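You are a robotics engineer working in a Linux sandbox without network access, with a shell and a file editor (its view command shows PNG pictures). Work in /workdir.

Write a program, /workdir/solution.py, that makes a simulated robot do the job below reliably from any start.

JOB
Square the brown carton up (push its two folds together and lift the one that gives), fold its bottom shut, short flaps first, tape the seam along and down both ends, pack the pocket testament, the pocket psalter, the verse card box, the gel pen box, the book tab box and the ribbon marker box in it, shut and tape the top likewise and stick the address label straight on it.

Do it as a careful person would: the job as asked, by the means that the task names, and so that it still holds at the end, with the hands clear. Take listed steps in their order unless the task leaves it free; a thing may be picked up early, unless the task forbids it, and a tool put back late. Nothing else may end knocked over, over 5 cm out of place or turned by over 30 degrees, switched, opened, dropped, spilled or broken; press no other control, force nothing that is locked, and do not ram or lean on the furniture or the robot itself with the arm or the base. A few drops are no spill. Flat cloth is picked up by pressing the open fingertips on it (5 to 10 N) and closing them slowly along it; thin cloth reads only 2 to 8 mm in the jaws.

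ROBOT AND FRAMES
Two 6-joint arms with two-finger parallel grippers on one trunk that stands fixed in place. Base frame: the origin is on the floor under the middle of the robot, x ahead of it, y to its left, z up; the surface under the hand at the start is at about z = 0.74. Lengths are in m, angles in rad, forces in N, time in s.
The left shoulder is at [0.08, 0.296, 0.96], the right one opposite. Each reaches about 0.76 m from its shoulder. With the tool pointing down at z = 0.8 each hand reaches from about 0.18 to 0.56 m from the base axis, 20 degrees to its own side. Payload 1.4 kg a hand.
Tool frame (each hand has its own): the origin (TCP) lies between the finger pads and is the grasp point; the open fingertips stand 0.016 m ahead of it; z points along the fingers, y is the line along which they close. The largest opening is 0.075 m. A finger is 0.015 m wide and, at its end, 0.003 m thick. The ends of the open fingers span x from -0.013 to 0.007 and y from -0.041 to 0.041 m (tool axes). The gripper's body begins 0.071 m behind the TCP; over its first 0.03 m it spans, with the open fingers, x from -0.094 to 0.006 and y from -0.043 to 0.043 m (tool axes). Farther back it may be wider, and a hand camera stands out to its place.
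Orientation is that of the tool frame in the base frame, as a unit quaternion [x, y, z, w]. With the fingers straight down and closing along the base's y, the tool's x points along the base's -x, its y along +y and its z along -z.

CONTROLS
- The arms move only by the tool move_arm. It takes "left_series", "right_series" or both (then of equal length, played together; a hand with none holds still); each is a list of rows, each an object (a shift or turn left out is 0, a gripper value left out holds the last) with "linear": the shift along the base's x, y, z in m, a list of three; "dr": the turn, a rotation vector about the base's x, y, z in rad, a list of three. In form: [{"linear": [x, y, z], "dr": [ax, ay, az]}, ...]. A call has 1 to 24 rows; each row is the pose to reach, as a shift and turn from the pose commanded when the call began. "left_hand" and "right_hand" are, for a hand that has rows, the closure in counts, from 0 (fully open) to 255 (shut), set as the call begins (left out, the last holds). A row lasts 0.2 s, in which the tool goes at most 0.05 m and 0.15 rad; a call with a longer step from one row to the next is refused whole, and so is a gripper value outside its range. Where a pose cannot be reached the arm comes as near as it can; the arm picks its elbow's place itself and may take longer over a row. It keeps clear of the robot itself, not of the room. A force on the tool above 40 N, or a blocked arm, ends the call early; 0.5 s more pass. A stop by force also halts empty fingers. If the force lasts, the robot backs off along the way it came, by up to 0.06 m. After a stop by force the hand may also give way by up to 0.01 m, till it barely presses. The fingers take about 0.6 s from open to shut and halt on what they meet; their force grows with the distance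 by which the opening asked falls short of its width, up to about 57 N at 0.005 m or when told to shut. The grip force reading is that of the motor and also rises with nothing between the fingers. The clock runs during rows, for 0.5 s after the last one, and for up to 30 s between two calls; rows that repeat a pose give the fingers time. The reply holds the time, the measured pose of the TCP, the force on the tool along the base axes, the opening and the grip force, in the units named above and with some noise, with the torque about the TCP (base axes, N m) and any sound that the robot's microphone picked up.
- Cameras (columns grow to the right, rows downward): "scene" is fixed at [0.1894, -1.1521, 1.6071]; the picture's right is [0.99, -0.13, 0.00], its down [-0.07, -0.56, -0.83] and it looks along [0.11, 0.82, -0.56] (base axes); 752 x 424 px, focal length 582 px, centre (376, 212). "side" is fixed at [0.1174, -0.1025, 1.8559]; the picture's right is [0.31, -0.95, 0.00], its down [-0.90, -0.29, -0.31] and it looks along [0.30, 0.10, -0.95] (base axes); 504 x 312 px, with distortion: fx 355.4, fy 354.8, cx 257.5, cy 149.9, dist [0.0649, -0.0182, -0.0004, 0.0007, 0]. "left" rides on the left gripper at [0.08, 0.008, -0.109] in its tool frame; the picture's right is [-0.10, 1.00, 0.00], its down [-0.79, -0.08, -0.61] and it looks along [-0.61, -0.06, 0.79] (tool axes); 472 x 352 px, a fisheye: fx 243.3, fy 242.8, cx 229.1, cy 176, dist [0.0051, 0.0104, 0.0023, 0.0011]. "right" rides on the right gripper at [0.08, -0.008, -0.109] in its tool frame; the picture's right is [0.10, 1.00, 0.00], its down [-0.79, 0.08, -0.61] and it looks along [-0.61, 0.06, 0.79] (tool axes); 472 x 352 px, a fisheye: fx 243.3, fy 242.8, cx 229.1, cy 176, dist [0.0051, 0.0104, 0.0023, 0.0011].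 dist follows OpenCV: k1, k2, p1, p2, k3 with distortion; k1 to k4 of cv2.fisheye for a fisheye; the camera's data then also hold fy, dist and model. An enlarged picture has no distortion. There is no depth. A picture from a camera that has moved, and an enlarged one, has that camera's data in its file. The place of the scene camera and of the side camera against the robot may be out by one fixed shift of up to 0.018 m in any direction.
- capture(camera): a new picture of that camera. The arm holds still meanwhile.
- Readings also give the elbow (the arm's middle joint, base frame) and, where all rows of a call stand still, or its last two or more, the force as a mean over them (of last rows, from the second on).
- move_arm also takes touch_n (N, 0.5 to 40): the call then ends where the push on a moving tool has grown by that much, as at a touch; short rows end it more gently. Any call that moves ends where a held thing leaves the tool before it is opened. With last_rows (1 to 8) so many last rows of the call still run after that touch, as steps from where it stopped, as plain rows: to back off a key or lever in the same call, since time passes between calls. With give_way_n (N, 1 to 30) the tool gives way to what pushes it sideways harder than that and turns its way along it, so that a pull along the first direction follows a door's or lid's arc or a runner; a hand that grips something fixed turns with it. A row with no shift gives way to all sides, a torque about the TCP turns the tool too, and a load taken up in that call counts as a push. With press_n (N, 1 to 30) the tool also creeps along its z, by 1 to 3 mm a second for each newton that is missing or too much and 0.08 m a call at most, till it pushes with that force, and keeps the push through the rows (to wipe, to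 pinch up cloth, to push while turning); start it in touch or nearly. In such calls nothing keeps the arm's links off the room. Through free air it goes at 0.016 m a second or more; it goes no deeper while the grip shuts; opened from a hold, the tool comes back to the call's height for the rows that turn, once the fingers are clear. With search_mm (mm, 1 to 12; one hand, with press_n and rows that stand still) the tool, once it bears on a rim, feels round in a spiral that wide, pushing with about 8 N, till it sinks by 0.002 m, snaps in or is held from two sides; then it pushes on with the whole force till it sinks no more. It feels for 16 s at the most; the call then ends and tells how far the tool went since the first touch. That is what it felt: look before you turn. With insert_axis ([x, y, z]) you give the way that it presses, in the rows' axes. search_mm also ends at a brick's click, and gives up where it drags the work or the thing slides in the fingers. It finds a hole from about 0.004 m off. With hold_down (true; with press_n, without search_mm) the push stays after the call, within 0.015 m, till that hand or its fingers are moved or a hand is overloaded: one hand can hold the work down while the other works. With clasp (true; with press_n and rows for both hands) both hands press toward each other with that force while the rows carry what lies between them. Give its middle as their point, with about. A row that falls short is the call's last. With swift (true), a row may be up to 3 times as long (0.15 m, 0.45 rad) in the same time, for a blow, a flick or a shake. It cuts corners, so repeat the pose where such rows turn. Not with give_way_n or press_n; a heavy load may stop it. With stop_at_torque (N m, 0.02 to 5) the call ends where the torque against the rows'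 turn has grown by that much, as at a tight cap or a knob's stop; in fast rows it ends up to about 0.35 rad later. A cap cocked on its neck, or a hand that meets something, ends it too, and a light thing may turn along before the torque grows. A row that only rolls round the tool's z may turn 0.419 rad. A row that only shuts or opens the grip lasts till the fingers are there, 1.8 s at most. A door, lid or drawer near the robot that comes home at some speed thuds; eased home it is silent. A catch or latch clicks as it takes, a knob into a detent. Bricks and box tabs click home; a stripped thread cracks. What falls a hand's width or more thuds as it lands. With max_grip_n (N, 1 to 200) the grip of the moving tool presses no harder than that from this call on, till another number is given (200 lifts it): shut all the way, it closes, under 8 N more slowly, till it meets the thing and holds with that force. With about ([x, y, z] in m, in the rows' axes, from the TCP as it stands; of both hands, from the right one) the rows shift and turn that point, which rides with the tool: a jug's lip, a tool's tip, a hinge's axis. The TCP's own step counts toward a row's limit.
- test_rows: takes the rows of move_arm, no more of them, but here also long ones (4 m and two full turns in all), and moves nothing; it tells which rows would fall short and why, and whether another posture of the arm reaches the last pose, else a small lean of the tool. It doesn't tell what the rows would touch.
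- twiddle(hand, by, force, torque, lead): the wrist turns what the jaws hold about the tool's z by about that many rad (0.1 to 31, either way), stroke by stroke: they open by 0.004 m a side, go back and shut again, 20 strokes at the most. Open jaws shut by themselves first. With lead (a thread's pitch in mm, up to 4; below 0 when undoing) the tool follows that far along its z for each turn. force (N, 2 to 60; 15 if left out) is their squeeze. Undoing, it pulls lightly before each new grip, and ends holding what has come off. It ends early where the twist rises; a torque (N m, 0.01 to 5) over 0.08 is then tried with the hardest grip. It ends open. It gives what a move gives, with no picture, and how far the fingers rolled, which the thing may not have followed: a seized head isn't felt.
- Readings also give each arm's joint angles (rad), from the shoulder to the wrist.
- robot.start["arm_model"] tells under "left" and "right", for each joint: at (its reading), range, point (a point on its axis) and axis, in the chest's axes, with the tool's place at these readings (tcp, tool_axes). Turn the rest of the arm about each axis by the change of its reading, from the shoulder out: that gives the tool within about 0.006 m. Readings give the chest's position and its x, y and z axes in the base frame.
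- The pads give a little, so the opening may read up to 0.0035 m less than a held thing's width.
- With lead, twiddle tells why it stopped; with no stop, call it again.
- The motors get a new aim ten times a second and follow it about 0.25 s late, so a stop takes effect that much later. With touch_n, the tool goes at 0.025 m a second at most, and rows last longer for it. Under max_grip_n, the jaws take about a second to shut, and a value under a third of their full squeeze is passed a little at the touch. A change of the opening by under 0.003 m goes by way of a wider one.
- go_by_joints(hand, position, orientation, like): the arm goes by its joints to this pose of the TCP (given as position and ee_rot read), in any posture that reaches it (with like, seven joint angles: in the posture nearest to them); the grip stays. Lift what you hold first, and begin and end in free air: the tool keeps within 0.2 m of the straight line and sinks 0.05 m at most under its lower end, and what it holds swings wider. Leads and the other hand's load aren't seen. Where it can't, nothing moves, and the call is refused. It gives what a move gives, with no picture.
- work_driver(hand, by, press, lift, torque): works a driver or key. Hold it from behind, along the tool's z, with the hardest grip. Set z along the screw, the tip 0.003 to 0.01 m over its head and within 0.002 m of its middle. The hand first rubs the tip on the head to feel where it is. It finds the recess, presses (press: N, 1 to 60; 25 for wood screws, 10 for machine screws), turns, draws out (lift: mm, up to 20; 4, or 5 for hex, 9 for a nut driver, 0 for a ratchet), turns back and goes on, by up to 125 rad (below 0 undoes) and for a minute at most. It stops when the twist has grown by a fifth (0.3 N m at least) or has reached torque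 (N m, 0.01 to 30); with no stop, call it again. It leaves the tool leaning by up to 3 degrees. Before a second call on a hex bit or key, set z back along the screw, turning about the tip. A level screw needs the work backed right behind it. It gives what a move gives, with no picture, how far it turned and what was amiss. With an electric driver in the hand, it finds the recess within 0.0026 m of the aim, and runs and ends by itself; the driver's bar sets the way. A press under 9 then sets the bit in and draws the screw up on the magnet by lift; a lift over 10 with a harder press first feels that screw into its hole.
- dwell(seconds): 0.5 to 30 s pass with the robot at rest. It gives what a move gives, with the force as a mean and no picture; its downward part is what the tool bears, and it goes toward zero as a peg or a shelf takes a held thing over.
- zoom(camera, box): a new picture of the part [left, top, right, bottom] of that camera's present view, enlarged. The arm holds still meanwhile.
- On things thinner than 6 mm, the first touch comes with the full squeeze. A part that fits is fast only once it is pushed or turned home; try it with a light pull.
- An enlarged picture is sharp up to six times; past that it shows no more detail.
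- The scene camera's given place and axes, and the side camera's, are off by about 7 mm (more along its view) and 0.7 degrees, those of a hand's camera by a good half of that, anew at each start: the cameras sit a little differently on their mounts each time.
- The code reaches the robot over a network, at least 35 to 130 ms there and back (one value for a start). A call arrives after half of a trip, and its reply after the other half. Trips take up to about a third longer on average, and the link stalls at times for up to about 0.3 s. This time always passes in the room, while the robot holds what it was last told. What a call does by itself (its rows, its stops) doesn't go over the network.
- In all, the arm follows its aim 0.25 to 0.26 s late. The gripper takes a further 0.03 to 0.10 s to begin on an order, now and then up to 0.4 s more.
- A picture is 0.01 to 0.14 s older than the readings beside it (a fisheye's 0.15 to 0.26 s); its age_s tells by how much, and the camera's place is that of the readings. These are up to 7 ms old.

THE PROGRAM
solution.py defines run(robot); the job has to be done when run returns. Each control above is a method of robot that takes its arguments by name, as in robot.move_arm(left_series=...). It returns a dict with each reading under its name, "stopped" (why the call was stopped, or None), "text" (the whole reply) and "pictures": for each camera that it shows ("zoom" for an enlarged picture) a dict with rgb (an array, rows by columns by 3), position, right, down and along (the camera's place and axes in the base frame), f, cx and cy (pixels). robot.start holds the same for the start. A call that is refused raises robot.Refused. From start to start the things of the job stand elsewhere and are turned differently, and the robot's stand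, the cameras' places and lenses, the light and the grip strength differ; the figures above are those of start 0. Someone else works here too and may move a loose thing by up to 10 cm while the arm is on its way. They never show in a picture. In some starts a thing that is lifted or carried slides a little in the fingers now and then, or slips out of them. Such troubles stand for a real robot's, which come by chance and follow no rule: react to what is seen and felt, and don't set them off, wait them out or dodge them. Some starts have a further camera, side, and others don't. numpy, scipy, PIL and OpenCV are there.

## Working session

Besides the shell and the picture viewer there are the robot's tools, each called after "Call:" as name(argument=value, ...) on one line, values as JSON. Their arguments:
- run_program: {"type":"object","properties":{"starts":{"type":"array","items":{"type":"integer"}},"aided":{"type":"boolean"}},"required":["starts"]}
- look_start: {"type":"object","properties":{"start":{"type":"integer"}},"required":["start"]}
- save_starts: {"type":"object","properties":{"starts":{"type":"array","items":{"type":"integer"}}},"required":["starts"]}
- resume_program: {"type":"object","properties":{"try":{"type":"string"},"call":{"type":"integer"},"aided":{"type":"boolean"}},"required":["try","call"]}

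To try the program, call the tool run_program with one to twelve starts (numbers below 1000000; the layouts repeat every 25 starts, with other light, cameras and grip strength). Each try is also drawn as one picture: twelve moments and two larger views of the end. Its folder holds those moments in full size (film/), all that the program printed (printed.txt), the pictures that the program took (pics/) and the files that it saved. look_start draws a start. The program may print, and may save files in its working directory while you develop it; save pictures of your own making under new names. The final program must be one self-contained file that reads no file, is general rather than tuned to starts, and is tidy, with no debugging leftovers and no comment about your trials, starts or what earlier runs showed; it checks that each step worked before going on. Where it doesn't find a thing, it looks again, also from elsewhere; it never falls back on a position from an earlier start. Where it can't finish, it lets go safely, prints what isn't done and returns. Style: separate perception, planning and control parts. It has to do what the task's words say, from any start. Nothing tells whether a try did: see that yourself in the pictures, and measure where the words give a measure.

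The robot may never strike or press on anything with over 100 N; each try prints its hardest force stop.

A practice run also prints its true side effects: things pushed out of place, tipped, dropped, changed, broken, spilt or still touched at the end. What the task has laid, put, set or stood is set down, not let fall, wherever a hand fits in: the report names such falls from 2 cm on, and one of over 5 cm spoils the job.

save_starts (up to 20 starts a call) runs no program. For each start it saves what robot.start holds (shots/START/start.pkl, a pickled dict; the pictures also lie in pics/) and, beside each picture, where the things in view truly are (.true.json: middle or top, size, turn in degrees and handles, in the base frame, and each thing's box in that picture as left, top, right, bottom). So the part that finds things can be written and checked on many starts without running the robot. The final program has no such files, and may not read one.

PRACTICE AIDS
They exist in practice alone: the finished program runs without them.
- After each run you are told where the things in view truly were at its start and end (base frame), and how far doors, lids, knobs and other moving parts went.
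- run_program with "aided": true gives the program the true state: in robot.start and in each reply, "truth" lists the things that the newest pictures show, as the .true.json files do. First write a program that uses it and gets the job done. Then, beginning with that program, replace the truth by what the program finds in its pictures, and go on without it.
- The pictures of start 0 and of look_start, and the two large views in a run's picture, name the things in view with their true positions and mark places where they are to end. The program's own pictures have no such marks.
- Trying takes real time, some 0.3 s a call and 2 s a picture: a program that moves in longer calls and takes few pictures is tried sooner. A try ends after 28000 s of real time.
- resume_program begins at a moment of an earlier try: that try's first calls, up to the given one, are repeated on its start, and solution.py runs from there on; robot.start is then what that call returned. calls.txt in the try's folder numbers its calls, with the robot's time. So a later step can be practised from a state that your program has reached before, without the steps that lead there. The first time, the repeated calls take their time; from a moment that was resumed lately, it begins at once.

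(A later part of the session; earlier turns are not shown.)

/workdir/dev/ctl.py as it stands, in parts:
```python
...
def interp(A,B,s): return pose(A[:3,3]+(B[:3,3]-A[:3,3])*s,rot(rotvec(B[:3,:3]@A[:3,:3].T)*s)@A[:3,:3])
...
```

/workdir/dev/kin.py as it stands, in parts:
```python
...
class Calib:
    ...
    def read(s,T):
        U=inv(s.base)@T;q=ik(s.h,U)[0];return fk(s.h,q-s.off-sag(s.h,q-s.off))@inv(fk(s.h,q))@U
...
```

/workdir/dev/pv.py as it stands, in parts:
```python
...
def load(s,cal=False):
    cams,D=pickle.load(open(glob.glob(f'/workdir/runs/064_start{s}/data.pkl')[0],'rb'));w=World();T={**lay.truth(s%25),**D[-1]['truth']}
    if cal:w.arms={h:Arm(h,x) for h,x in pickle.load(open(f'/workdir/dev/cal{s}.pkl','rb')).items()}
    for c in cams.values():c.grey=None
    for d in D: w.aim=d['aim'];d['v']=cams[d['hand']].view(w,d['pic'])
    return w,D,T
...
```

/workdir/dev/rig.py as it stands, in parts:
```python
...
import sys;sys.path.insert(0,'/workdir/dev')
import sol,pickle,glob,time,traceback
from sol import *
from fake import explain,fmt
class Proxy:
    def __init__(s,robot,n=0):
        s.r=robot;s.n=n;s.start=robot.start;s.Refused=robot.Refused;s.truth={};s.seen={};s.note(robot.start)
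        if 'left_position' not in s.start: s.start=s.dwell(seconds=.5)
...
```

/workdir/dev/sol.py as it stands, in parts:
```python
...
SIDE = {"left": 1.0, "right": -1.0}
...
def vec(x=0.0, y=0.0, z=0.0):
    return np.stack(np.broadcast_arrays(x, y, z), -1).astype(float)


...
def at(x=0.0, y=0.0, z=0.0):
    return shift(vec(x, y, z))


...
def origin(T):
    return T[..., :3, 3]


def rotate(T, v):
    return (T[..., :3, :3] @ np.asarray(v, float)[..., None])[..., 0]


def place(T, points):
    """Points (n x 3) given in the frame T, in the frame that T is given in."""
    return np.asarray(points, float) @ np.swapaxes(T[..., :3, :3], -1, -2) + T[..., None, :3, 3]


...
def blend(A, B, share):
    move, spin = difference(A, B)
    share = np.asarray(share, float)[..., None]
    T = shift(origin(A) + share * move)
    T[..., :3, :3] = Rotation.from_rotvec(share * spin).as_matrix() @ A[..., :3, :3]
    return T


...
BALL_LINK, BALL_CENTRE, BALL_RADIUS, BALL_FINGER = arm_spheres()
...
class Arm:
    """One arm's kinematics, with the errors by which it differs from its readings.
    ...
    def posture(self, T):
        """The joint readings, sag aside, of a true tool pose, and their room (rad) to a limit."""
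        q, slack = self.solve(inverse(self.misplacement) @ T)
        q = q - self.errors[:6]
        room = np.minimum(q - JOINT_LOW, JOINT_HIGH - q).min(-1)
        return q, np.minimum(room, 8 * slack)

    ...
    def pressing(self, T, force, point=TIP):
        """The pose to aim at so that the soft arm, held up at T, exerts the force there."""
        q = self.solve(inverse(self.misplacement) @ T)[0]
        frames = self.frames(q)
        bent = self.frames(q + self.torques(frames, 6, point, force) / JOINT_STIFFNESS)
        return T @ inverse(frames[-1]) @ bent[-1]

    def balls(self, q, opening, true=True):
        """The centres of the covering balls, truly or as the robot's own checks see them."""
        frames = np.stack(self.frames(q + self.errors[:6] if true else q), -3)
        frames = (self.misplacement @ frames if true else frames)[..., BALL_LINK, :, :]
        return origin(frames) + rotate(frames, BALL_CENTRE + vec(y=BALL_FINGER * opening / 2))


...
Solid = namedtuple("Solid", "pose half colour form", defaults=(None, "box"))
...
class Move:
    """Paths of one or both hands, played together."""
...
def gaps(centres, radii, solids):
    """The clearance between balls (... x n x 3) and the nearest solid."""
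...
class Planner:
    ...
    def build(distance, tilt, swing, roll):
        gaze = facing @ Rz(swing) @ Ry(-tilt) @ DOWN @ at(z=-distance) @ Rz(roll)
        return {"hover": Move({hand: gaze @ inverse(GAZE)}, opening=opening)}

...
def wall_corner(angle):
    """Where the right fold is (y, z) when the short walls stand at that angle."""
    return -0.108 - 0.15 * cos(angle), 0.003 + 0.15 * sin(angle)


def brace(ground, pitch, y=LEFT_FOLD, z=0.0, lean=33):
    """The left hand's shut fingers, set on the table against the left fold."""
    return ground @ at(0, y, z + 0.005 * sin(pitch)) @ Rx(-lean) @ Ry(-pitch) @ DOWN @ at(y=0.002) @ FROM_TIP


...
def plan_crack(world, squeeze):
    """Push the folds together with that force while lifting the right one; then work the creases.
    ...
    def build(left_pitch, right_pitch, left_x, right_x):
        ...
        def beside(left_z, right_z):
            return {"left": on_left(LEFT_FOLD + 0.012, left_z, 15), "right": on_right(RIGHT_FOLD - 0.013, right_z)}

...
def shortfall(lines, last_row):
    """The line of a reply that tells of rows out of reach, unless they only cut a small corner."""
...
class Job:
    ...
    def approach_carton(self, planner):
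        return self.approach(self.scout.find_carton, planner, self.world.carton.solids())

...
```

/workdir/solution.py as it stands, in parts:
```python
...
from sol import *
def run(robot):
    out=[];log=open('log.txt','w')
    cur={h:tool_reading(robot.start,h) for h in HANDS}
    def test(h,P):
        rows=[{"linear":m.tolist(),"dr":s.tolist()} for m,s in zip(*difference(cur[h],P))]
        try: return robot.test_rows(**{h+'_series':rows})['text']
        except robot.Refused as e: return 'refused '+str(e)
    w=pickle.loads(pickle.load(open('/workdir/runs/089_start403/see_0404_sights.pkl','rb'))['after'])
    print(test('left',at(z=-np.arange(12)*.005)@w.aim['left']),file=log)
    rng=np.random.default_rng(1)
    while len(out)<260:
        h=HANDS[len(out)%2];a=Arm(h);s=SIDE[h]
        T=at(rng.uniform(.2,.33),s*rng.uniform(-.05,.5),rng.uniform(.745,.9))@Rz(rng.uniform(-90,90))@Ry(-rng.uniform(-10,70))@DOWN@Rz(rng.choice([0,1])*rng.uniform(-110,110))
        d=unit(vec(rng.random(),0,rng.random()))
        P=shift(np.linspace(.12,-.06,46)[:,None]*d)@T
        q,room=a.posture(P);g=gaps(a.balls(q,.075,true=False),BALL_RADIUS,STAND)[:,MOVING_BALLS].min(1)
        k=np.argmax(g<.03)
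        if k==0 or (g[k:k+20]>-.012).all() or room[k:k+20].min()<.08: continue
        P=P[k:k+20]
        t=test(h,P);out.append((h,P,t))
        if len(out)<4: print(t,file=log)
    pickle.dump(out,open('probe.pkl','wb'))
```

```bash
cd /workdir && cat > dev/xstand2.py <<'E'
from sol import *
import pickle
R=[r for r in pickle.load(open('/tmp/R.pkl','rb')) if r[2] and r[4]==32]
T=np.array([blend(r[1][r[2]-1],r[1][r[2]],np.array([.5]))[0] for r in R]);S=np.array([SIDE[r[0]] for r in R])
def C(x):return np.array([place(t,[[x[0],x[1]*s,x[2]]])[0] for t,s in zip(T,S)])
def f(x):return gaps(C(x)[None],x[3],[Solid(at(0,0,(x[4]+x[5])/2),vec(x[6],x[7],(x[4]-x[5])/2))])[0]
r=least_squares(f,[.088,0,-.119,.02,.86,.79,.152,.455],loss='cauchy',f_scale=.002);print(r.x.round(4))
for i in np.argsort(-abs(f(r.x)))[:16]:
    a=Arm(R[i][0]);b=a.balls(a.posture(T[i:i+1])[0],.075,true=False);x=r.x;G=gaps(b,BALL_RADIUS,[Solid(at(0,0,(x[4]+x[5])/2),vec(x[6],x[7],(x[4]-x[5])/2))])[0];G[BALL_LINK==0]=1
    print(round(f(r.x)[i],3),R[i][0][0],R[i][2],C(r.x)[i].round(3),T[i][:3,2].round(2),G.argmin(),G.min().round(3))
E
tools/py dev/xstand2.py
```

```text
[ 0.0847  0.0092 -0.119   0.0212  0.8499  0.804   0.1585  0.4266]
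0.027 r 10 [ 0.153 -0.352  0.898] [-0.09 -0.08 -0.99] 51 0.009
0.026 r 11 [ 0.166 -0.472  0.794] [ 0.38  0.57 -0.73] 51 0.004
0.025 l 10 [0.129 0.166 0.896] [ 0.33 -0.34 -0.88] 37 0.01
0.021 r 10 [ 0.114 -0.239  0.892] [ 0.75 -0.36 -0.55] 32 0.014
0.017 l 10 [0.098 0.208 0.888] [ 0.32  0.14 -0.94] 32 0.015
0.016 l 9 [0.118 0.248 0.887] [ 0.41 -0.27 -0.87] 32 0.016
0.015 l 7 [0.161 0.229 0.886] [ 0.01  0.01 -1.  ] 51 0.007
0.015 r 9 [ 0.116 -0.234  0.886] [ 0.51  0.26 -0.82] 32 0.014
0.014 l 12 [0.178 0.159 0.88 ] [ 0.04 -0.06 -1.  ] 39 0.01
0.014 l 11 [0.104 0.377 0.885] [-0.02  0.16 -0.99] 32 0.014
0.013 l 13 [0.048 0.096 0.884] [ 0.72  0.32 -0.62] 32 0.008
0.012 r 14 [ 0.112 -0.368  0.883] [ 0.19  0.02 -0.98] 32 0.012
0.011 l 10 [0.168 0.273 0.88 ] [-0.05  0.08 -1.  ] 39 0.006
0.006 l 19 [0.118 0.235 0.877] [ 0.37  0.57 -0.73] 32 0.001
0.005 r 11 [ 0.178 -0.128  0.867] [ 0.46  0.67 -0.58] 32 -0.002
-0.004 l 13 [0.162 0.068 0.867] [ 0.43  0.04 -0.9 ] 32 -0.005
```

```bash
cd /workdir && tools/ed <<'E'
sub('20','(6, (0.088, 0, -0.119), (0.088, 0, -0.119), 0.02, 1, 0)','(6, (0.085, 0.009, -0.119), (0.085, 0.009, -0.119), 0.021, 1, 0)')
sub('20','"""Balls that cover an arm:','"""Balls that cover the left arm:')
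sub('20','''        return origin(frames) + rotate(frames, BALL_CENTRE + vec(y=BALL_FINGER * opening / 2))''','''        centres = (BALL_CENTRE + vec(y=BALL_FINGER * opening / 2)) * (1, SIDE[self.hand], 1)
        return origin(frames) + rotate(frames, centres)''')
sub('30','''STAND = [Solid(at(0.0, 0, 0.829), vec(0.152, 0.455, 0.042)), Solid(at(-0.07, 0, 1.3), vec(0.04, 0.04, 0.45))]''','''STAND = [Solid(at(0, 0, 0.824), vec(0.159, 0.455, 0.028)), Solid(at(0, 0, 0.85), vec(0.13, 0.455, 0.02)),
         Solid(at(-0.07, 0, 1.3), vec(0.04, 0.04, 0.45))]''')
sub('60','shortfall(lines, max(map(len, rows.values())))','shortfall(lines, min(len(np.unique(p, axis=0)) for p in rows.values()))')
E
tools/sol "src='089_start417',step=1,upto=1,tries=1,trace={'crack.lift':5,'crack.crease':1},film='hands',tips=0"; sed -i "s/rig.run(robot,\(.*\))$/rig.run(robot,\1)/" solution.py; python3 - <<'E'
s=open('/workdir/solution.py').read()
s=s.replace("def run(robot):","""import sol
_p=sol.plan_crack
def p(*a,**k):
    r=_p(*a,**k);m=r.moves['crease'];m.paths={h:v[:3] for h,v in m.paths.items()};del r.moves['free'];return r
sol.plan_crack=p
def run(robot):""")
open('/workdir/solution.py','w').write(s)
E
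```

```text
(no output)
```

Call:
resume_program(try="089_start417", call=70, aided=true)

```text
start 417: the program ran to its end; ended at 196 s after 47 calls; force stops 0; side effects: none; picture: runs/091_start417/film.png
truly, at the start (base frame, m): brown carton middle [0.334, 0.1, 0.742], turned -114.0 degrees; pocket testament middle [0.274, 0.306, 0.752], turned 89.0 degrees; brown carton inside top [0.294, 0.119, 0.818], turned -114.0 degrees; pocket psalter middle [0.213, 0.407, 0.749], turned -82.0 degrees; verse card box middle [0.637, 0.426, 0.752], turned -176.0 degrees; gel pen box middle [0.445, 0.325, 0.751], turned -90.0 degrees; book tab box middle [0.373, 0.423, 0.75], turned -113.0 degrees; ribbon marker box middle [0.523, 0.42, 0.75], turned 150.0 degrees; address label middle [0.414, -0.385, 0.815], turned -97.0 degrees; brown carton back wall middle [0.273, -0.036, 0.751], turned to 178.0 degrees (shut 90.0, open 0.0); brown carton back bottom flap middle [0.192, 0.0, 0.751], turned to 0.0 degrees (shut 90.0, open 0.0); brown carton front bottom flap middle [0.253, 0.137, 0.742], turned to 0.0 degrees (shut 90.0, open 0.0); brown carton back top flap middle [0.354, -0.073, 0.751], turned to 0.0 degrees (shut 90.0, open 0.0); brown carton left wall middle [0.349, 0.132, 0.748], turned to 2.0 degrees (shut 90.0, open 0.0); brown carton left bottom flap middle [0.271, 0.167, 0.748], turned to 0.0 degrees (shut 90.0, open 0.0); brown carton front top flap middle [0.415, 0.064, 0.742], turned to 0.0 degrees (shut 90.0, open 0.0)
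truly, at the end (base frame, m): brown carton middle [0.325, 0.085, 0.742], turned -112.0 degrees; pocket testament middle [0.274, 0.306, 0.752], turned 89.0 degrees; brown carton inside top [0.284, 0.102, 0.819], turned -112.0 degrees; pocket psalter middle [0.213, 0.407, 0.749], turned -82.0 degrees; verse card box middle [0.637, 0.426, 0.752], turned -176.0 degrees; gel pen box middle [0.445, 0.325, 0.751], turned -90.0 degrees; book tab box middle [0.373, 0.423, 0.75], turned -113.0 degrees; ribbon marker box middle [0.523, 0.42, 0.75], turned 150.0 degrees; address label middle [0.414, -0.385, 0.815], turned -97.0 degrees; brown carton back wall middle [0.268, -0.053, 0.752], turned to 177.7 degrees (shut 90.0, open 0.0); brown carton right wall middle [0.254, -0.086, 0.745], turned to 2.3 degrees (shut 90.0, open 0.0); brown carton back top flap middle [0.35, -0.087, 0.752], turned to 0.0 degrees (shut 90.0, open 0.0); brown carton right top flap middle [0.333, -0.118, 0.745], turned to 0.1 degrees (shut 90.0, open 0.0); brown carton back bottom flap middle [0.186, -0.019, 0.751], turned to 0.6 degrees (shut 90.0, open 0.0); brown carton right bottom flap middle [0.176, -0.053, 0.745], turned to -0.2 degrees (shut 90.0, open 0.0); brown carton left bottom flap middle [0.26, 0.15, 0.749], turned to -0.1 degrees (shut 90.0, open 0.0)
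truly, parts that move: brown carton back wall turns from 90 (shut) to 0 (open) degrees: 178 at the start, 160.3 to 178 on the way, 177.7 at the end; brown carton back bottom flap turns from 90 (shut) to 0 (open) degrees: 0 at the start, 0 to 0.6 on the way, 0.6 at the end; brown carton front bottom flap turns from 90 (shut) to 0 (open) degrees: 0 at the start, 0 to 0.5 on the way, 0.5 at the end; brown carton back top flap turns from 90 (shut) to 0 (open) degrees: 0 at the start, 0 to 0 on the way, 0 at the end; brown carton left wall turns from 90 (shut) to 0 (open) degrees: 2 at the start, 2 to 19.7 on the way, 2.3 at the end; brown carton left bottom flap turns from 90 (shut) to 0 (open) degrees: 0 at the start, -0.1 to 0 on the way, -0.1 at the end; brown carton front top flap turns from 90 (shut) to 0 (open) degrees: 0 at the start, 0 to 0.1 on the way, 0.1 at the end; brown carton left top flap turns from 90 (shut) to 0 (open) degrees: 0 at the start, 0 to 0 on the way, 0 at the end
```

```bash
cd /workdir; W=130 tools/log . 417 091 | sed -n '8,30p'; ls runs/091_start417/v*; cat tools/v
```

```text
 #82 crack.brace l:e[1 1 2] F[-1 0 5] r:e[1 -1 1] F[-2 -4 2] | carton[0.336,0.107,0.742] y-114.0 t0
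 #83 crack.load l:e[7 12 -4] F[6 8 3] r:e[-15 -23 1] F[-2 -7 1] | carton[0.336,0.107,0.742] y-114.0 t0
 . l:e[11 15 -6] F[8 9 6] r:e[-20 -29 1] F[-4 -10 -3] carton[0.336,0.108,0.751] y-114.0 t5
 . l:e[11 16 -6] F[6 9 6] r:e[-18 -25 -6] F[3 -5 -2] carton[0.336,0.108,0.753] y-114.0 t6
 . l:e[17 24 -12] F[10 12 3] r:e[-22 -28 -15] F[0 -12 2] carton[0.336,0.106,0.742] y-113.0 t0 lw=17
 . l:e[23 33 -19] F[4 17 4] r:e[-32 -37 -22] F[-6 -20 3] carton[0.336,0.107,0.742] y-114.0 t0 lw=17
 #95 crack.lift l:e[19 33 -21] F[4 17 4] r:e[-32 -36 -22] F[-6 -20 3] | carton[0.336,0.107,0.742] y-114.0 t0 lw=17
 . l:e[23 33 -19] F[4 17 4] r:e[-33 -40 -24] F[-6 -20 1] carton[0.336,0.107,0.742] y-114.0 t0 lw=19
 . l:e[19 28 -15] F[8 15 7] r:e[-29 -38 -24] F[-10 -15 -10] carton[0.336,0.107,0.743] y-113.0 t1 lw=20
 . l:e[2 4 -1] F[-6 0 1] r:e[-1 -3 -3] F[1 -2 -2] carton[0.325,0.085,0.742] y-112.0 t0
 #104 crack.crease l:e[1 4 -1] F[-6 0 1] r:e[-1 -3 -3] F[1 -2 -2] | carton[0.325,0.085,0.742] y-112.0 t0
 *111 carton 314,90,-21 t0 w2 true 3,1,0 t0 w2 q .96 .96 1s
square the carton: the fold has not given
FAIL gave up
runs/091_start417/v01_t.png
runs/091_start417/v02_t.png
runs/091_start417/v03_t.png
runs/091_start417/v04_t.png
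runs/091_start417/v05_t.png
runs/091_start417/v06_t.png
runs/091_start417/v07_t.png
runs/091_start417/v08_setback112.png
#!/bin/bash
# v cols width [glob] [start] [run]: montage of the pictures saved by a run
d=$(ls -d /workdir/runs/${5:-*}_start${4:-*} | sort -V | tail -1)
python3 /workdir/tools/mont.py a $1 $2 $(eval ls $d/${3:-v*}.png)
```

```bash
cd /workdir && python3 - <<'E'
import cv2,numpy as np
I=[cv2.imread(f'runs/091_start417/v0{k}_t.png')[352:] for k in (1,3,5,6,7)]
I=[cv2.resize(i[80:230,150:310],None,fx=2,fy=2,interpolation=cv2.INTER_CUBIC) for i in I]
cv2.imwrite('view/a.png',np.hstack(I))
E
```

```text
(no output)
```

View /workdir/view/a.png

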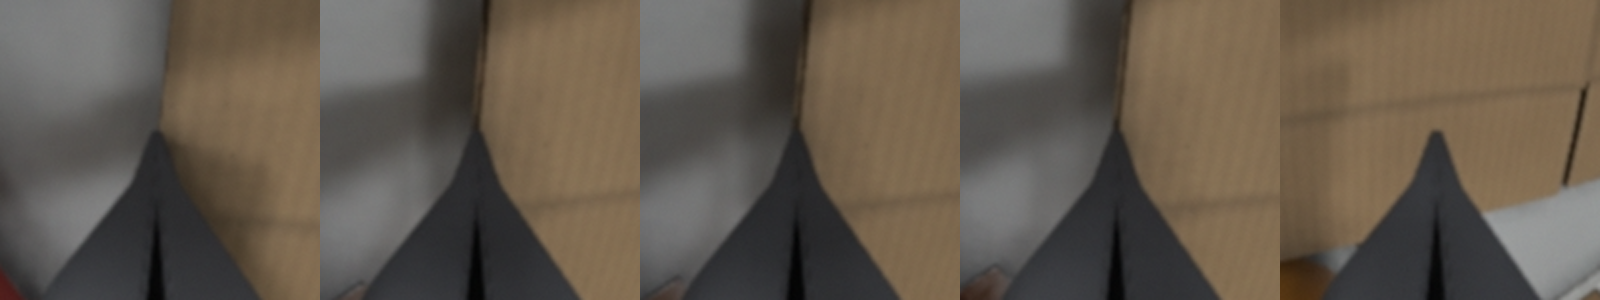

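```bash
cd /workdir && for s in 403 405 412; do W=75 tools/log 'crack.(feel|rise|brace|load)' $s 089; done; sed -n 1,60p dev/xcrack.py | cut -c1-200
```

```text
 #89 crack.feel l:e[0 0 1] F[-2 2 4] r:e[0 1 2] F[-4 2 15] | carton[0.32,-0
 #90 crack.rise l:e[1 1 -1] F[2 -1 -2] r:e[-1 0 -1] F[1 1 -2] | carton[0.32
 #92 crack.brace l:e[0 0 0] F[-3 1 3] r:e[0 -1 -1] F[0 0 -1] | carton[0.321
 #93 crack.load l:e[-5 10 -7] F[-1 6 0] r:e[0 -16 0] F[3 -8 -3] | carton[0.
 #92 crack.feel l:e[-1 0 3] F[-2 2 10] r:e[0 1 4] F[-5 1 12] | carton[0.386
 #93 crack.rise l:e[-1 0 -1] F[3 -1 -2] r:e[-1 0 -1] F[0 2 -4] | carton[0.3
 #95 crack.brace l:e[0 1 1] F[0 0 2] r:e[0 -1 0] F[5 0 -2] | carton[0.387,-
 #96 crack.load l:e[-7 10 -7] F[0 6 1] r:e[5 -17 0] F[6 -6 0] | carton[0.38
 #88 crack.feel l:e[-1 0 4] F[-3 4 22] r:e[-1 0 3] F[-4 -2 4] | carton[0.38
 #89 crack.rise l:e[0 0 -1] F[1 1 -3] r:e[0 0 -2] F[9 3 -3] | carton[0.389,
 #91 crack.brace l:e[-1 0 1] F[0 1 6] r:e[1 -1 1] F[-6 -3 1] | carton[0.388
 #92 crack.load l:e[-8 9 -6] F[-7 5 6] r:e[9 -17 1] F[11 -2 1] | carton[0.3
import sys; sys.path.insert(0,'/workdir/dev')
import rig
from sol import *
def go(job,tilt=33,down=2,lp=0,rp=0,lx=0,rx=0,roll=20,lift=.04,rz=.009,top=28,lz=0.001):
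    print('---',tilt,down,lp,rp,lx,rx,roll,lift,rz,lz)
    w,c=job.world,job.control;R=c.robot
    g,(L,Rr)=w.carton.ground,w.arms.values();dz={h:0 for h in HANDS}
    def onl(y=LEFT_FOLD,z=0.,t=tilt): return brace(g@at(lx),lp,y,z+dz['left'],t)
    onr=lambda y,z,r=-5:prop(g@at(rx),y,z+dz['right'],r,rp)
    def show(s):
        o=s
        for h in HANDS:
            T=inverse(g)@c.tool(h);o+=f" {h[0]}:{np.round((place(T,[TIP])[0]-vec(z=dz[h]))*1e3,1)} t{np.degrees(np.arctan2(T[1,2],-T[2,2])):.0f} F{np.round(rotate(inverse(g),c.reply[h+'_ft_force'])).a
        print(f"{o} w {R.truth['brown carton left wall']['now']} t {R.truth['brown carton']['tilt']}")
    c.go(Move({'left':onl(.126,.05,15),'right':onr(-.27,.05)},opening=dict.fromkeys(HANDS,0.)))
    c.play(Move({'left':onl(.126,.008,15),'right':onr(-.27,.008)},.02))
    c.play(Move({'left':onl(.126,-.002,15),'right':onr(-.27,-.002)},.004,1));show('down')
    for h,T in(('left',onl(.126,0,15)),('right',onr(-.27,0))):dz[h]=place(c.tool(h),[TIP])[0][2]-place(T,[TIP])[0][2]
    c.play(Move({'left':path(onl(.126,.004,15),onl(z=.004)),'right':path(onr(-.27,rz),onr(-.262,rz))},.004,1))
    c.play(Move({'left':onl(z=lz)},.004,1));show('brace')
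    def squeeze(lift,force,r):
        push=rotate(g,unit(vec(lx-rx,.37,-lift-.005)))*force
        return {'left':L.pressing(onl(z=lz),-push*(1,1,0)-vec(z=down)),'right':Rr.pressing(onr(-.256+lift**2/.74,rz+lift,r),push)}
    c.play(Move(squeeze(0,1,-5),.004));show('meet')
    c.play(Move(squeeze(0,7,-5),.008));show('load')
    c.play(Move(squeeze(lift,9,-5),.008),Move(squeeze(lift,9,roll),.008));show('rolled')
    for f in range(12,top+1,2):
        try:c.play(Move(squeeze(lift,f,roll),.008))
        except Setback as e:print(e);break
        if R.truth['brown carton left wall']['now']>6:break
    show(f'f{f}')
```

```bash
cd /workdir && tools/ed <<'E'
sub('52','def plan_crack(world, squeeze):','def plan_crack(world, squeeze, height):')
sub('52','def build(left_pitch, right_pitch, left_x, right_x):','def build(left_pitch, right_pitch, left_x, right_x, gap):')
sub('52','''            return {"left": on_left(LEFT_FOLD + 0.012, left_z, 15), "right": on_right(RIGHT_FOLD - 0.013, right_z)}''','''            return {"left": on_left(LEFT_FOLD + 0.009, left_z, 15), "right": on_right(RIGHT_FOLD - gap, right_z)}''')
sub('52','flat = on_right(RIGHT_FOLD, 0.009)','flat = on_right(RIGHT_FOLD, height)')
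sub('52','on_right(RIGHT_FOLD + 0.002, 0.049, [-5, 20, 20])','on_right(RIGHT_FOLD + 0.002, height + 0.04, [-5, 20, 20])')
sub('52','arc = on_right(*wall_corner(angle), np.interp(angle, [20, 75], [20, 10]))','arc = at(z=height - 0.01) @ on_right(*wall_corner(angle), np.interp(angle, [20, 75], [20, 10]))')
sub('52','[20, 30, 50], [squeeze, 13, 5]','[25, 35, 55], [squeeze, 13, 5]')
sub('52','beside(0.004, 0.009)','beside(0.004, height)')
sub('52','''left_x=(0, -0.03, 0.025), right_x=(0, -0.03, 0.025))''','''left_x=(0, -0.03, 0.025), right_x=(0, -0.03, 0.025), gap=(0.017, 0.014, 0.018))''')
sub('52','def build(y, left_pitch, right_pitch):','def build(y, left_pitch, right_pitch, lean):')
sub('52','brace(start, left_pitch, 0.125, 0.05)','brace(start, left_pitch, 0.125, 0.05, lean)')
sub('52','brace(start, left_pitch, z=0.012)','brace(start, left_pitch, z=0.012, lean=lean)')
sub('52','"brace": Move({"left": brace(start, left_pitch)}','"brace": Move({"left": brace(start, left_pitch, lean=lean)}')
sub('52','''left.pressing(brace(ground, left_pitch, z=lift), -push),''','''left.pressing(follow, -push),''')
sub('52','''        on, back = np.arange(103''','''        follow = brace(ground, left_pitch, z=lift, lean=np.interp(up, [55, 85], [lean, 33]))
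        on, back = np.arange(103''')
sub('52','left_pitch=(0, 0, 25), right_pitch=(10, 5, 25))','left_pitch=(0, 0, 25), right_pitch=(10, 5, 25), lean=(30, 15, 33))')
sub('70','''            _, moves = self.approach_carton(partial(plan_crack, squeeze=min(19 + 3 * self.setbacks, 27)))''','''            squeeze, height = min(20 + 3 * self.setbacks, 27), (0.007, 0.005, 0.009)[self.setbacks % 3]
            _, moves = self.approach_carton(partial(plan_crack, squeeze=squeeze, height=height))''')
E
tools/sol "src='089_start417',step=1,upto=1,tries=2,trace={'crack.lift':3,'crack.crease':3}"; W=140 tools/log . 412 089 | awk '/step 14 call/,/step 18 call/' | cut -d'|' -f1
```

```text
== step 14 call 546 1233s cpu 87 tape the top
 *549 gun tilt 0/0 home 9,-22,-5 true 5,-3,0 q .74 0s
 plan take_gun 1.71 .0s pitch=20 rear=66 slide=0 lag=1 
 *552 stayed True q .70@2 0s
 #553 take_gun.lower r:e[0 0 2] F[-1 0 3] 
 #554 None r:e[0 0 1] F[1 0 1] w=0.0219 
 #556 take_gun.swivel r:e[-8 0 -23] F[-6 0 -1] ROLL[186 -351 -91] t-2 d[-4 4 7]T70 
 #557 None r:e[-7 -1 -23] F[-4 0 -2] w=0.0217 ROLL[188 -352 -90] t-2 d[-4 5 6]T70 
 #558 take_gun.lift r:e[-7 -1 -24] F[0 0 -8] ROLL[174 -352 -48] t-2 d[-5 4 6]T73 
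 plan show_gun 3.04 .0s y=-0.04 z=0.095 tilt=40 
 *565 hold 150 10 -0 true [-1. 1. 3.] tilt 89/93 yaw 94/99.0 q .95@3 .86@2 .64 0s
 plan show_gun 4.61 .0s y=-0.27 z=0.03 tilt=40 
 plan tack .96 .2s hold_y=0.0807 hold_lean=40 start_y=-0.000679 run_tilt=51.5 
 *569 stayed True q .76@3 0s
 #570 tack.hold l:e[7 -18 19] F[-3 2 24] ROLL[4 -273 30] t40 d[3 -1 -3]T92 
 #572 tack.near r:e[-5 -5 -24] F[4 0 -1] ROLL[4 -2 59] t51 d[1 -2 -2]T92 
 #573 tack.touch r:e[-2 0 -1] F[0 0 2] ROLL[4 -2 9] t51 d[2 0 0]T92 R 
 #574 tack.press r:e[14 13 40] F[0 -1 10] ROLL[4 -3 1] t51 d[2 1 6]T92 R 
 #575 tack.roll 0 r:e[16 15 44] F[0 -1 11] ROLL[7 1 -1] t52 d[3 2 7]T91 
 #576 tack.roll 1 r:e[11 16 35] F[3 3 7] ROLL[2 -26 -1] t53 d[1 4 6]T93 R 
 #577 tack.roll 2 r:e[5 14 28] F[0 2 6] ROLL[-2 -59 0] t54 d[1 4 5]T93 R 
 #578 tack.roll 3 r:e[1 14 22] F[-3 3 4] ROLL[-2 -95 1] t53 d[2 4 5]T93 R 
 #579 tack.over r:e[-1 -4 -11] F[-4 3 -4] ROLL[6 -138 6] t57 d[2 1 -2]T91 R 
 #580 tack.hover l:e[0 1 -2] F[0 0 -3] ROLL[6 -138 6] t57 d[3 1 -2]T91 
 plan strip_end 1.16 .0s lean=55 depth=0.03 tilt=57 
 #583 strip_end.round r:e[-1 -4 -10] F[-2 1 -1] l:e[0 1 0] F[0 1 3] ROLL[4 -138 -19] t57 d[4 0 -2]T91 
 #584 strip_end.near r:e[-1 -4 -13] F[6 -3 -4] l:e[0 2 -1] F[0 3 0] ROLL[5 -128 -23] t56 d[4 -1 -2]T91 
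 #585 strip_end.meet r:e[5 -12 -12] F[1 -2 -7] l:e[0 3 -3] F[2 4 -2] ROLL[4 -127 -21] t56 d[4 -2 -3]T91 
 #586 strip_end.set r:e[10 -18 -12] F[1 -6 -8] l:e[2 4 -5] F[0 5 -2] ROLL[1 -125 -14] t57 d[6 -3 -5]T91 R 
 #587 strip_end.press r:e[16 -25 -14] F[0 -9 -5] l:e[2 5 -7] F[3 9 -4] ROLL[0 -122 -12] t57 d[6 -4 -5]T91 
 #588 strip_end.down r:e[16 -25 -11] F[1 -8 0] l:e[2 5 -7] F[2 8 -2] ROLL[2 -121 -52] t57 d[7 -4 -5]T90 RSR 
 #589 strip_end.cut r:e[3 -25 -19] F[3 -8 -4] l:e[1 4 -5] F[0 5 1] ROLL[7 -123 -48] t32 d[6 -6 -5]T90 S 
 #590 strip_end.off r:e[-7 -7 -16] F[-2 1 -4] l:e[1 0 1] F[0 0 -1] ROLL[4 -167 -49] t35 d[4 0 -3]T92 
 #591 strip_end.up r:e[-2 -7 -11] F[-4 2 -8] ROLL[8 -166 31] t44 d[4 -1 -3]T91 
 plan show_gun 4.61 .0s y=-0.27 z=0.03 tilt=40 
 *599 carton 427,22,1 t3 w88 90/90/90/90 true 1,3,0 t3 w88 90/90/92/90 q .89 .85 .89 .89 .89 .85 3s
 plan show_gun 3.05 .0s y=-0.04 z=0.095 tilt=40 
 *606 hold 150 8 -1 true [-1. 3. 2.] tilt 89/91 yaw 90/95.0 q .75@0 .86@2 .62 0s
 plan show_gun 4.60 .0s y=-0.27 z=0.03 tilt=40 
 plan strip .65 6.4s hold_y=0.08 hold_yaw=-49.1 hold_lean=73 tilt=13 run_tilt=45.2 near:arms[2]=0.65
 *610 stayed True q .62@2 0s
 #611 strip.hold l:e[37 -21 55] F[-4 2 18] ROLL[5 -273 29] t40 d[3 -3 -1]T92 
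 #613 strip.near r:e[-7 -7 -14] F[-5 -11 -9] ROLL[3 148 -42] t14 d[0 -1 2]T93 
 #614 strip.meet r:e[-5 8 -8] F[3 11 -2] ROLL[6 116 -47] t12 d[-2 3 1]T92 
 #615 strip.set r:e[-4 32 0] F[0 7 -6] ROLL[8 109 -46] t12 d[-4 7 2]T92 R 
 #616 strip.up r:e[-4 34 0] F[0 7 -7] ROLL[6 109 -10] t13 d[-4 6 2]T93 R 
 #617 strip.crest r:e[-7 -7 -18] F[4 8 1] ROLL[3 94 20] t13 d[-2 1 1]T93 
 #618 strip.touch r:e[-1 -3 -3] F[-4 -6 -5] ROLL[4 89 9] t12 d[-2 1 2]T93 R 
 #619 strip.press r:e[12 13 27] F[-1 2 13] ROLL[9 87 5] t12 d[-1 3 6]T93 
 #620 strip.roll 0 r:e[14 13 30] F[0 2 14] ROLL[14 89 4] t12 d[0 3 8]T92 
 #621 strip.roll 1 r:e[19 26 39] F[2 3 9] ROLL[9 32 2] t25 d[1 6 8]T93 RR 
 #622 strip.roll 2 r:e[20 22 42] F[1 2 8] ROLL[4 -35 1] t36 d[2 4 8]T92 RR 
 #623 strip.roll 3 r:e[8 15 29] F[2 1 9] ROLL[2 -103 1] t47 d[1 3 6]T92 RR 
 #624 strip.over r:e[-1 -4 -12] F[0 3 -7] ROLL[4 -143 5] t57 d[2 -1 -1]T91 R 
 #625 strip.hover l:e[1 1 1] F[0 0 -5] ROLL[5 -143 5] t57 d[3 -1 -1]T91 
 plan strip_end 1.17 .0s lean=55 depth=0.03 tilt=57 
 #628 strip_end.round r:e[-3 -3 -10] F[-1 -1 0] l:e[1 1 0] F[0 0 -1] ROLL[1 -139 -20] t56 d[4 -2 -1]T91 
 #629 strip_end.near r:e[-1 -5 -12] F[2 -3 -2] l:e[0 1 -2] F[0 0 0] ROLL[4 -130 -24] t56 d[4 -3 -1]T91 
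 #630 strip_end.meet r:e[4 -12 -12] F[-1 -2 -3] l:e[0 2 -4] F[4 3 -3] ROLL[4 -127 -22] t56 d[5 -4 -2]T90 
 #631 strip_end.set r:e[10 -18 -14] F[-2 -2 -5] l:e[1 3 -5] F[-4 1 0] ROLL[1 -125 -15] t57 d[5 -4 -2]T91 R 
 #632 strip_end.press r:e[15 -24 -14] F[1 -8 -5] l:e[2 5 -7] F[-3 4 0] ROLL[-1 -122 -11] t57 d[7 -6 -5]T91 
 #633 strip_end.down r:e[17 -25 -11] F[0 -10 0] l:e[2 5 -7] F[2 6 -1] ROLL[2 -120 -51] t57 d[7 -6 -4]T90 RSR 
 #634 strip_end.cut r:e[2 -26 -21] F[1 -8 -7] l:e[1 4 -5] F[-3 3 2] ROLL[6 -123 -50] t32 d[5 -7 -4]T90 S 
 #635 strip_end.off r:e[-6 -6 -15] F[-2 2 -6] l:e[1 0 1] F[-4 -2 2] ROLL[5 -166 -49] t35 d[4 0 -2]T91 
 #636 strip_end.up r:e[-3 -5 -12] F[3 -2 -2] ROLL[6 -163 31] t44 d[5 -3 -2]T91 
 plan show_gun 4.60 .0s y=-0.27 z=0.03 tilt=40 
 *644 carton 426,25,1 t3 w88 90/90/90/90 true 0,2,1 t3 w88 90/90/92/90 q .89 .89 .89 .89 .89 .85 2s
 *644 bare_parts set() q l=1 s=1 0s
 plan show_gun 3.04 .0s y=-0.04 z=0.095 tilt=40 
 *651 hold 149 7 -2 true [-0. 3. 1.] tilt 89/91 yaw 89/93.0 q .75@0 .84@2 .62 0s
 plan put_gun 1.77 .0s pitch=20 rear=66 slide=0 lag=1 
 #654 put_gun.land r:e[-2 -1 -6] F[0 1 3] ROLL[177 -333 -90] t0 d[2 4 3]T69 
 #655 None r:e[-2 -1 -5] F[2 0 -4] w=0.0222 ROLL[177 -332 -90] t1 d[2 4 3]T70 
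 #657 put_gun.swivel r:e[2 -2 2] F[-4 -1 9] ROLL[-230 -354 -261] t-3 d[154 11 78]T6 
 #658 None r:e[0 -1 1] F[-3 -1 1] w=0.05 ROLL[-234 -353 -262] t-3 d[155 10 75]T0 
 #659 put_gun.free r:e[-1 0 0] F[0 -1 -4] 
 *662 gun tilt 0/0 home 7,-3,0 true 4,-1,0 q .73 0s
 *668 carton 427,22,1 t3 w89 90/91/86/82 true 1,-1,1 t3 w88 90/90/92/90 q .92 0s
 *671 bare_parts set() q s=1 r=1 0s
== step 15 call 671 1522s cpu 102 put the tape gun back
== step 16 call 671 1522s cpu 102 lay the label on
 *674 label 1,-3,1 q .96 0s
 plan peel 1.09 .1s pitch=39.7 yaw=0 
 plan peel .96 .0s pitch=38.8 yaw=0 
 *677 stayed True q .61@2 0s
 #678 peel.enter r:e[-2 0 0] F[-1 1 3] 
 #679 None r:e[4 0 10] F[-11 2 11] w=0.0004 
 #681 peel.peel r:e[0 -1 0] F[-1 0 -4] 
 *689 pinch .0 -> [1.1 .1 -1.2] q .81@2 .67@1 .68 0s
 plan label .27 2.4s lean=40.3 forward=0.35 open:arms[0]=0.27
 #692 label.lay r:e[0 0 1] F[0 2 2] 
 #693 label.pin l:e[2 -6 13] F[-2 7 24] 
 #694 label.open r:e[-2 0 0] F[0 1 -2] 
 #695 label.out r:e[0 -1 -3] F[1 1 -2] 
 #696 label.free l:e[1 -1 -2] F[1 0 -3] 
== step 17 call 696 1579s cpu 105 press the label on
 *700 label_on_carton -40,-2,0 q 1.00 0s
 plan dab .89 2.2s lean=38.2 forward=-3.72 dab:l.free[17]=0.89(finger/packed)
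 #704 dab.dab l:e[1 1 -1] F[6 -4 0] 
 #705 dab.free l:e[1 0 -3] F[1 0 -2] 
 *709 label_on_carton -40,-2,0 q 1.00 0s
 *715 carton 428,21,1 t3 w88 90/92/86/82 true 2,-1,1 t3 w88 90/90/92/90 q .90 0s
== step 18 call 715 1620s cpu 108 end
```

Call:
resume_program(try="089_start417", call=70, aided=true)

```text
start 417: the program ran to its end; ended at 270 s after 82 calls; force stops 0; side effects: none; picture: runs/092_start417/film.png
truly, at the start (base frame, m): brown carton middle [0.334, 0.1, 0.742], turned -114.0 degrees; pocket testament middle [0.274, 0.306, 0.752], turned 89.0 degrees; brown carton inside top [0.294, 0.119, 0.818], turned -114.0 degrees; pocket psalter middle [0.213, 0.407, 0.749], turned -82.0 degrees; verse card box middle [0.637, 0.426, 0.752], turned -176.0 degrees; gel pen box middle [0.445, 0.325, 0.751], turned -90.0 degrees; book tab box middle [0.373, 0.423, 0.75], turned -113.0 degrees; ribbon marker box middle [0.523, 0.42, 0.75], turned 150.0 degrees; address label middle [0.414, -0.385, 0.815], turned -97.0 degrees; brown carton back wall middle [0.273, -0.036, 0.751], turned to 178.0 degrees (shut 90.0, open 0.0); brown carton back bottom flap middle [0.192, 0.0, 0.751], turned to 0.0 degrees (shut 90.0, open 0.0); brown carton front bottom flap middle [0.253, 0.137, 0.742], turned to 0.0 degrees (shut 90.0, open 0.0); brown carton back top flap middle [0.354, -0.073, 0.751], turned to 0.0 degrees (shut 90.0, open 0.0); brown carton left wall middle [0.349, 0.132, 0.748], turned to 2.0 degrees (shut 90.0, open 0.0); brown carton left bottom flap middle [0.271, 0.167, 0.748], turned to 0.0 degrees (shut 90.0, open 0.0); brown carton front top flap middle [0.415, 0.064, 0.742], turned to 0.0 degrees (shut 90.0, open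 0.0)
truly, at the end (base frame, m): brown carton middle [0.309, 0.073, 0.742], turned -112.0 degrees; pocket testament middle [0.274, 0.306, 0.752], turned 89.0 degrees; brown carton inside top [0.267, 0.089, 0.818], turned -112.0 degrees; pocket psalter middle [0.213, 0.407, 0.749], turned -82.0 degrees; verse card box middle [0.637, 0.426, 0.752], turned -176.0 degrees; gel pen box middle [0.445, 0.325, 0.751], turned -90.0 degrees; book tab box middle [0.373, 0.423, 0.75], turned -113.0 degrees; ribbon marker box middle [0.523, 0.42, 0.75], turned 150.0 degrees; address label middle [0.414, -0.385, 0.815], turned -97.0 degrees; brown carton back wall middle [0.253, -0.066, 0.751], turned to 177.9 degrees (shut 90.0, open 0.0); brown carton right wall middle [0.24, -0.099, 0.745], turned to 2.1 degrees (shut 90.0, open 0.0); brown carton back top flap middle [0.336, -0.099, 0.751], turned to -0.1 degrees (shut 90.0, open 0.0); brown carton right top flap middle [0.319, -0.131, 0.745], turned to 0.5 degrees (shut 90.0, open 0.0); brown carton left bottom flap middle [0.243, 0.137, 0.749], turned to -0.9 degrees (shut 90.0, open 0.0); brown carton back bottom flap middle [0.171, -0.034, 0.751], turned to 0.4 degrees (shut 90.0, open 0.0); brown carton front bottom flap middle [0.226, 0.106, 0.742], turned to 1.0 degrees (shut 90.0, open 0.0)
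truly, parts that move: brown carton back wall turns from 90 (shut) to 0 (open) degrees: 178 at the start, 161.8 to 178 on the way, 177.9 at the end; brown carton back bottom flap turns from 90 (shut) to 0 (open) degrees: 0 at the start, 0 to 0.5 on the way, 0.4 at the end; brown carton front bottom flap turns from 90 (shut) to 0 (open) degrees: 0 at the start, 0 to 1.1 on the way, 1 at the end; brown carton back top flap turns from 90 (shut) to 0 (open) degrees: 0 at the start, -0.1 to 0 on the way, -0.1 at the end; brown carton left wall turns from 90 (shut) to 0 (open) degrees: 2 at the start, 2 to 18.2 on the way, 2.1 at the end; brown carton left bottom flap turns from 90 (shut) to 0 (open) degrees: 0 at the start, -1 to 0 on the way, -0.9 at the end; brown carton front top flap turns from 90 (shut) to 0 (open) degrees: 0 at the start, 0 to 0.3 on the way, 0.3 at the end; brown carton right top flap turns from 90 (shut) to 0 (open) degrees: -0 at the start, -0 to 0.5 on the way, 0.5 at the end
```

```bash
cd /workdir; W=120 tools/log . 417 092 | sed 's/ gun.*//' | sed -n '2,23p;36,52p'
```

```text
 plan crack .85 6.2s left_pitch=0 right_pitch=-9.87 left_x=-0.00273 right_x=0.022 gap=0.0167 feel:r.free[0]=0.85(body/gu
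 *77 stayed True q .93@3 0s
 #78 crack.lower l:e[0 0 2] F[0 -1 2] r:e[4 1 2] F[0 0 2] | carton[0.334,0.1,0.742] y-114.0 t0
 #79 crack.feel l:e[0 1 2] F[-2 0 6] r:e[2 1 5] F[0 -2 12] | carton[0.334,0.1,0.742] y-114.0 t0
 #80 crack.rise l:e[0 1 -1] F[3 0 -3] r:e[2 1 0] F[3 2 -2] | carton[0.334,0.1,0.742] y-114.0 t0
 #81 crack.meet l:e[1 2 -1] F[-6 0 3] r:e[1 -2 1] F[-1 -3 2] | carton[0.336,0.108,0.742] y-114.0 t0
 #82 crack.brace l:e[1 2 1] F[-1 0 4] r:e[1 -2 1] F[0 -2 1] | carton[0.336,0.108,0.742] y-114.0 t0
 #83 crack.load l:e[7 13 -5] F[5 7 3] r:e[-14 -23 0] F[-3 -9 1] | carton[0.333,0.109,0.742] y-113.0 t0
 . l:e[9 15 -6] F[-1 7 5] r:e[-19 -27 1] F[-3 -10 -4] carton[0.33,0.111,0.748] y-113.0 t3
 . l:e[11 16 -7] F[0 8 5] r:e[-21 -30 0] F[-3 -11 -3] carton[0.33,0.111,0.753] y-113.0 t6
 . l:e[11 16 -7] F[1 8 4] r:e[-19 -26 -5] F[1 -5 0] carton[0.33,0.111,0.753] y-113.0 t6
 . l:e[11 16 -7] F[2 9 6] r:e[-18 -21 -9] F[1 -6 0] carton[0.33,0.111,0.752] y-113.0 t6
 . l:e[16 24 -13] F[5 10 4] r:e[-22 -25 -14] F[-10 -12 1] carton[0.33,0.11,0.742] y-112.0 t0 lw=17
 . l:e[22 35 -22] F[10 17 3] r:e[-33 -38 -23] F[-5 -19 2] carton[0.33,0.11,0.742] y-112.0 t0 lw=17
 . l:e[22 35 -22] F[10 18 3] r:e[-33 -38 -23] F[-6 -18 2] carton[0.33,0.11,0.742] y-112.0 t0 lw=17
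 #90 crack.lift l:e[19 34 -24] F[10 18 3] r:e[-33 -37 -22] F[-6 -18 2] | carton[0.33,0.11,0.742] y-112.0 t0 lw=17
 . l:e[4 6 -3] F[-4 0 2] r:e[-3 -6 -5] F[2 0 -2] carton[0.321,0.084,0.742] y-114.0 t0
 . l:e[-2 0 1] F[1 0 -2] r:e[0 2 1] F[-4 -3 -1] carton[0.321,0.084,0.742] y-114.0 t0
 . l:e[-2 0 1] F[-2 -1 0] r:e[3 2 3] F[-4 -4 -1] carton[0.321,0.084,0.742] y-114.0 t0
 . l:e[-1 -1 1] F[-2 -1 0] r:e[1 0 2] F[-4 -4 0] carton[0.321,0.084,0.742] y-114.0 t0
 . l:e[-1 -2 1] F[-1 0 1] r:e[2 1 0] F[4 4 0] carton[0.321,0.084,0.742] y-114.0 t0
 . l:e[-1 -1 1] F[-1 0 1] r:e[2 0 1] F[4 3 -1] carton[0.321,0.084,0.742] y-114.0 t0
 #122 crack.brace l:e[1 2 0] F[-4 0 4] r:e[-2 -2 1] F[-3 -3 2] | carton[0.322,0.094,0.742] y-113.0 t0
 #123 crack.load l:e[6 12 -5] F[4 10 3] r:e[-17 -22 1] F[-5 -10 1] | carton[0.318,0.096,0.742] y-112.0 t0
 . l:e[8 14 -6] F[0 7 6] r:e[-18 -25 0] F[-3 -9 -3] carton[0.318,0.096,0.742] y-112.0 t0 lw=9
 . l:e[9 16 -7] F[9 10 6] r:e[-19 -27 -2] F[-1 -7 -3] carton[0.318,0.095,0.742] y-111.0 t0 lw=17
 . l:e[9 16 -7] F[8 10 7] r:e[-17 -22 -5] F[3 -3 -1] carton[0.318,0.096,0.742] y-112.0 t0 lw=17
 . l:e[9 16 -7] F[7 9 6] r:e[-15 -17 -7] F[2 -4 -2] carton[0.318,0.095,0.742] y-112.0 t0 lw=17
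 . l:e[15 24 -13] F[6 11 1] r:e[-20 -25 -14] F[-8 -12 1] carton[0.318,0.095,0.742] y-111.0 t0 lw=17
 . l:e[23 35 -22] F[10 16 2] r:e[-30 -36 -21] F[-7 -19 0] carton[0.318,0.096,0.742] y-111.0 t0 lw=18
 . l:e[24 39 -26] F[10 20 3] r:e[-34 -40 -24] F[-2 -20 5] carton[0.317,0.096,0.742] y-111.0 t0 lw=18
 #130 crack.lift l:e[20 39 -27] F[10 20 3] r:e[-34 -39 -24] F[-2 -20 5] | carton[0.317,0.096,0.742] y-111.0 t0 lw=18
 . l:e[2 3 -2] F[4 2 -1] r:e[-2 -4 -4] F[0 -1 -2] carton[0.309,0.073,0.742] y-112.0 t0
 . l:e[-1 0 1] F[0 -1 -2] r:e[-1 0 -1] F[0 0 -1] carton[0.309,0.073,0.742] y-112.0 t0
 . l:e[-2 0 0] F[3 0 -3] r:e[0 0 0] F[-3 -3 -1] carton[0.309,0.073,0.742] y-112.0 t0
 . l:e[-1 -1 1] F[-3 -1 0] r:e[-1 0 1] F[-5 -5 -1] carton[0.309,0.073,0.742] y-112.0 t0
 . l:e[0 -1 1] F[4 -1 -1] r:e[0 1 0] F[5 4 0] carton[0.309,0.073,0.742] y-112.0 t0
 . l:e[-1 -1 1] F[6 0 0] r:e[1 0 -2] F[4 3 -1] carton[0.309,0.073,0.742] y-112.0 t0
 . l:e[0 -1 1] F[3 0 0] r:e[1 -1 1] F[4 2 -1] carton[0.309,0.073,0.742] y-112.0 t0
```

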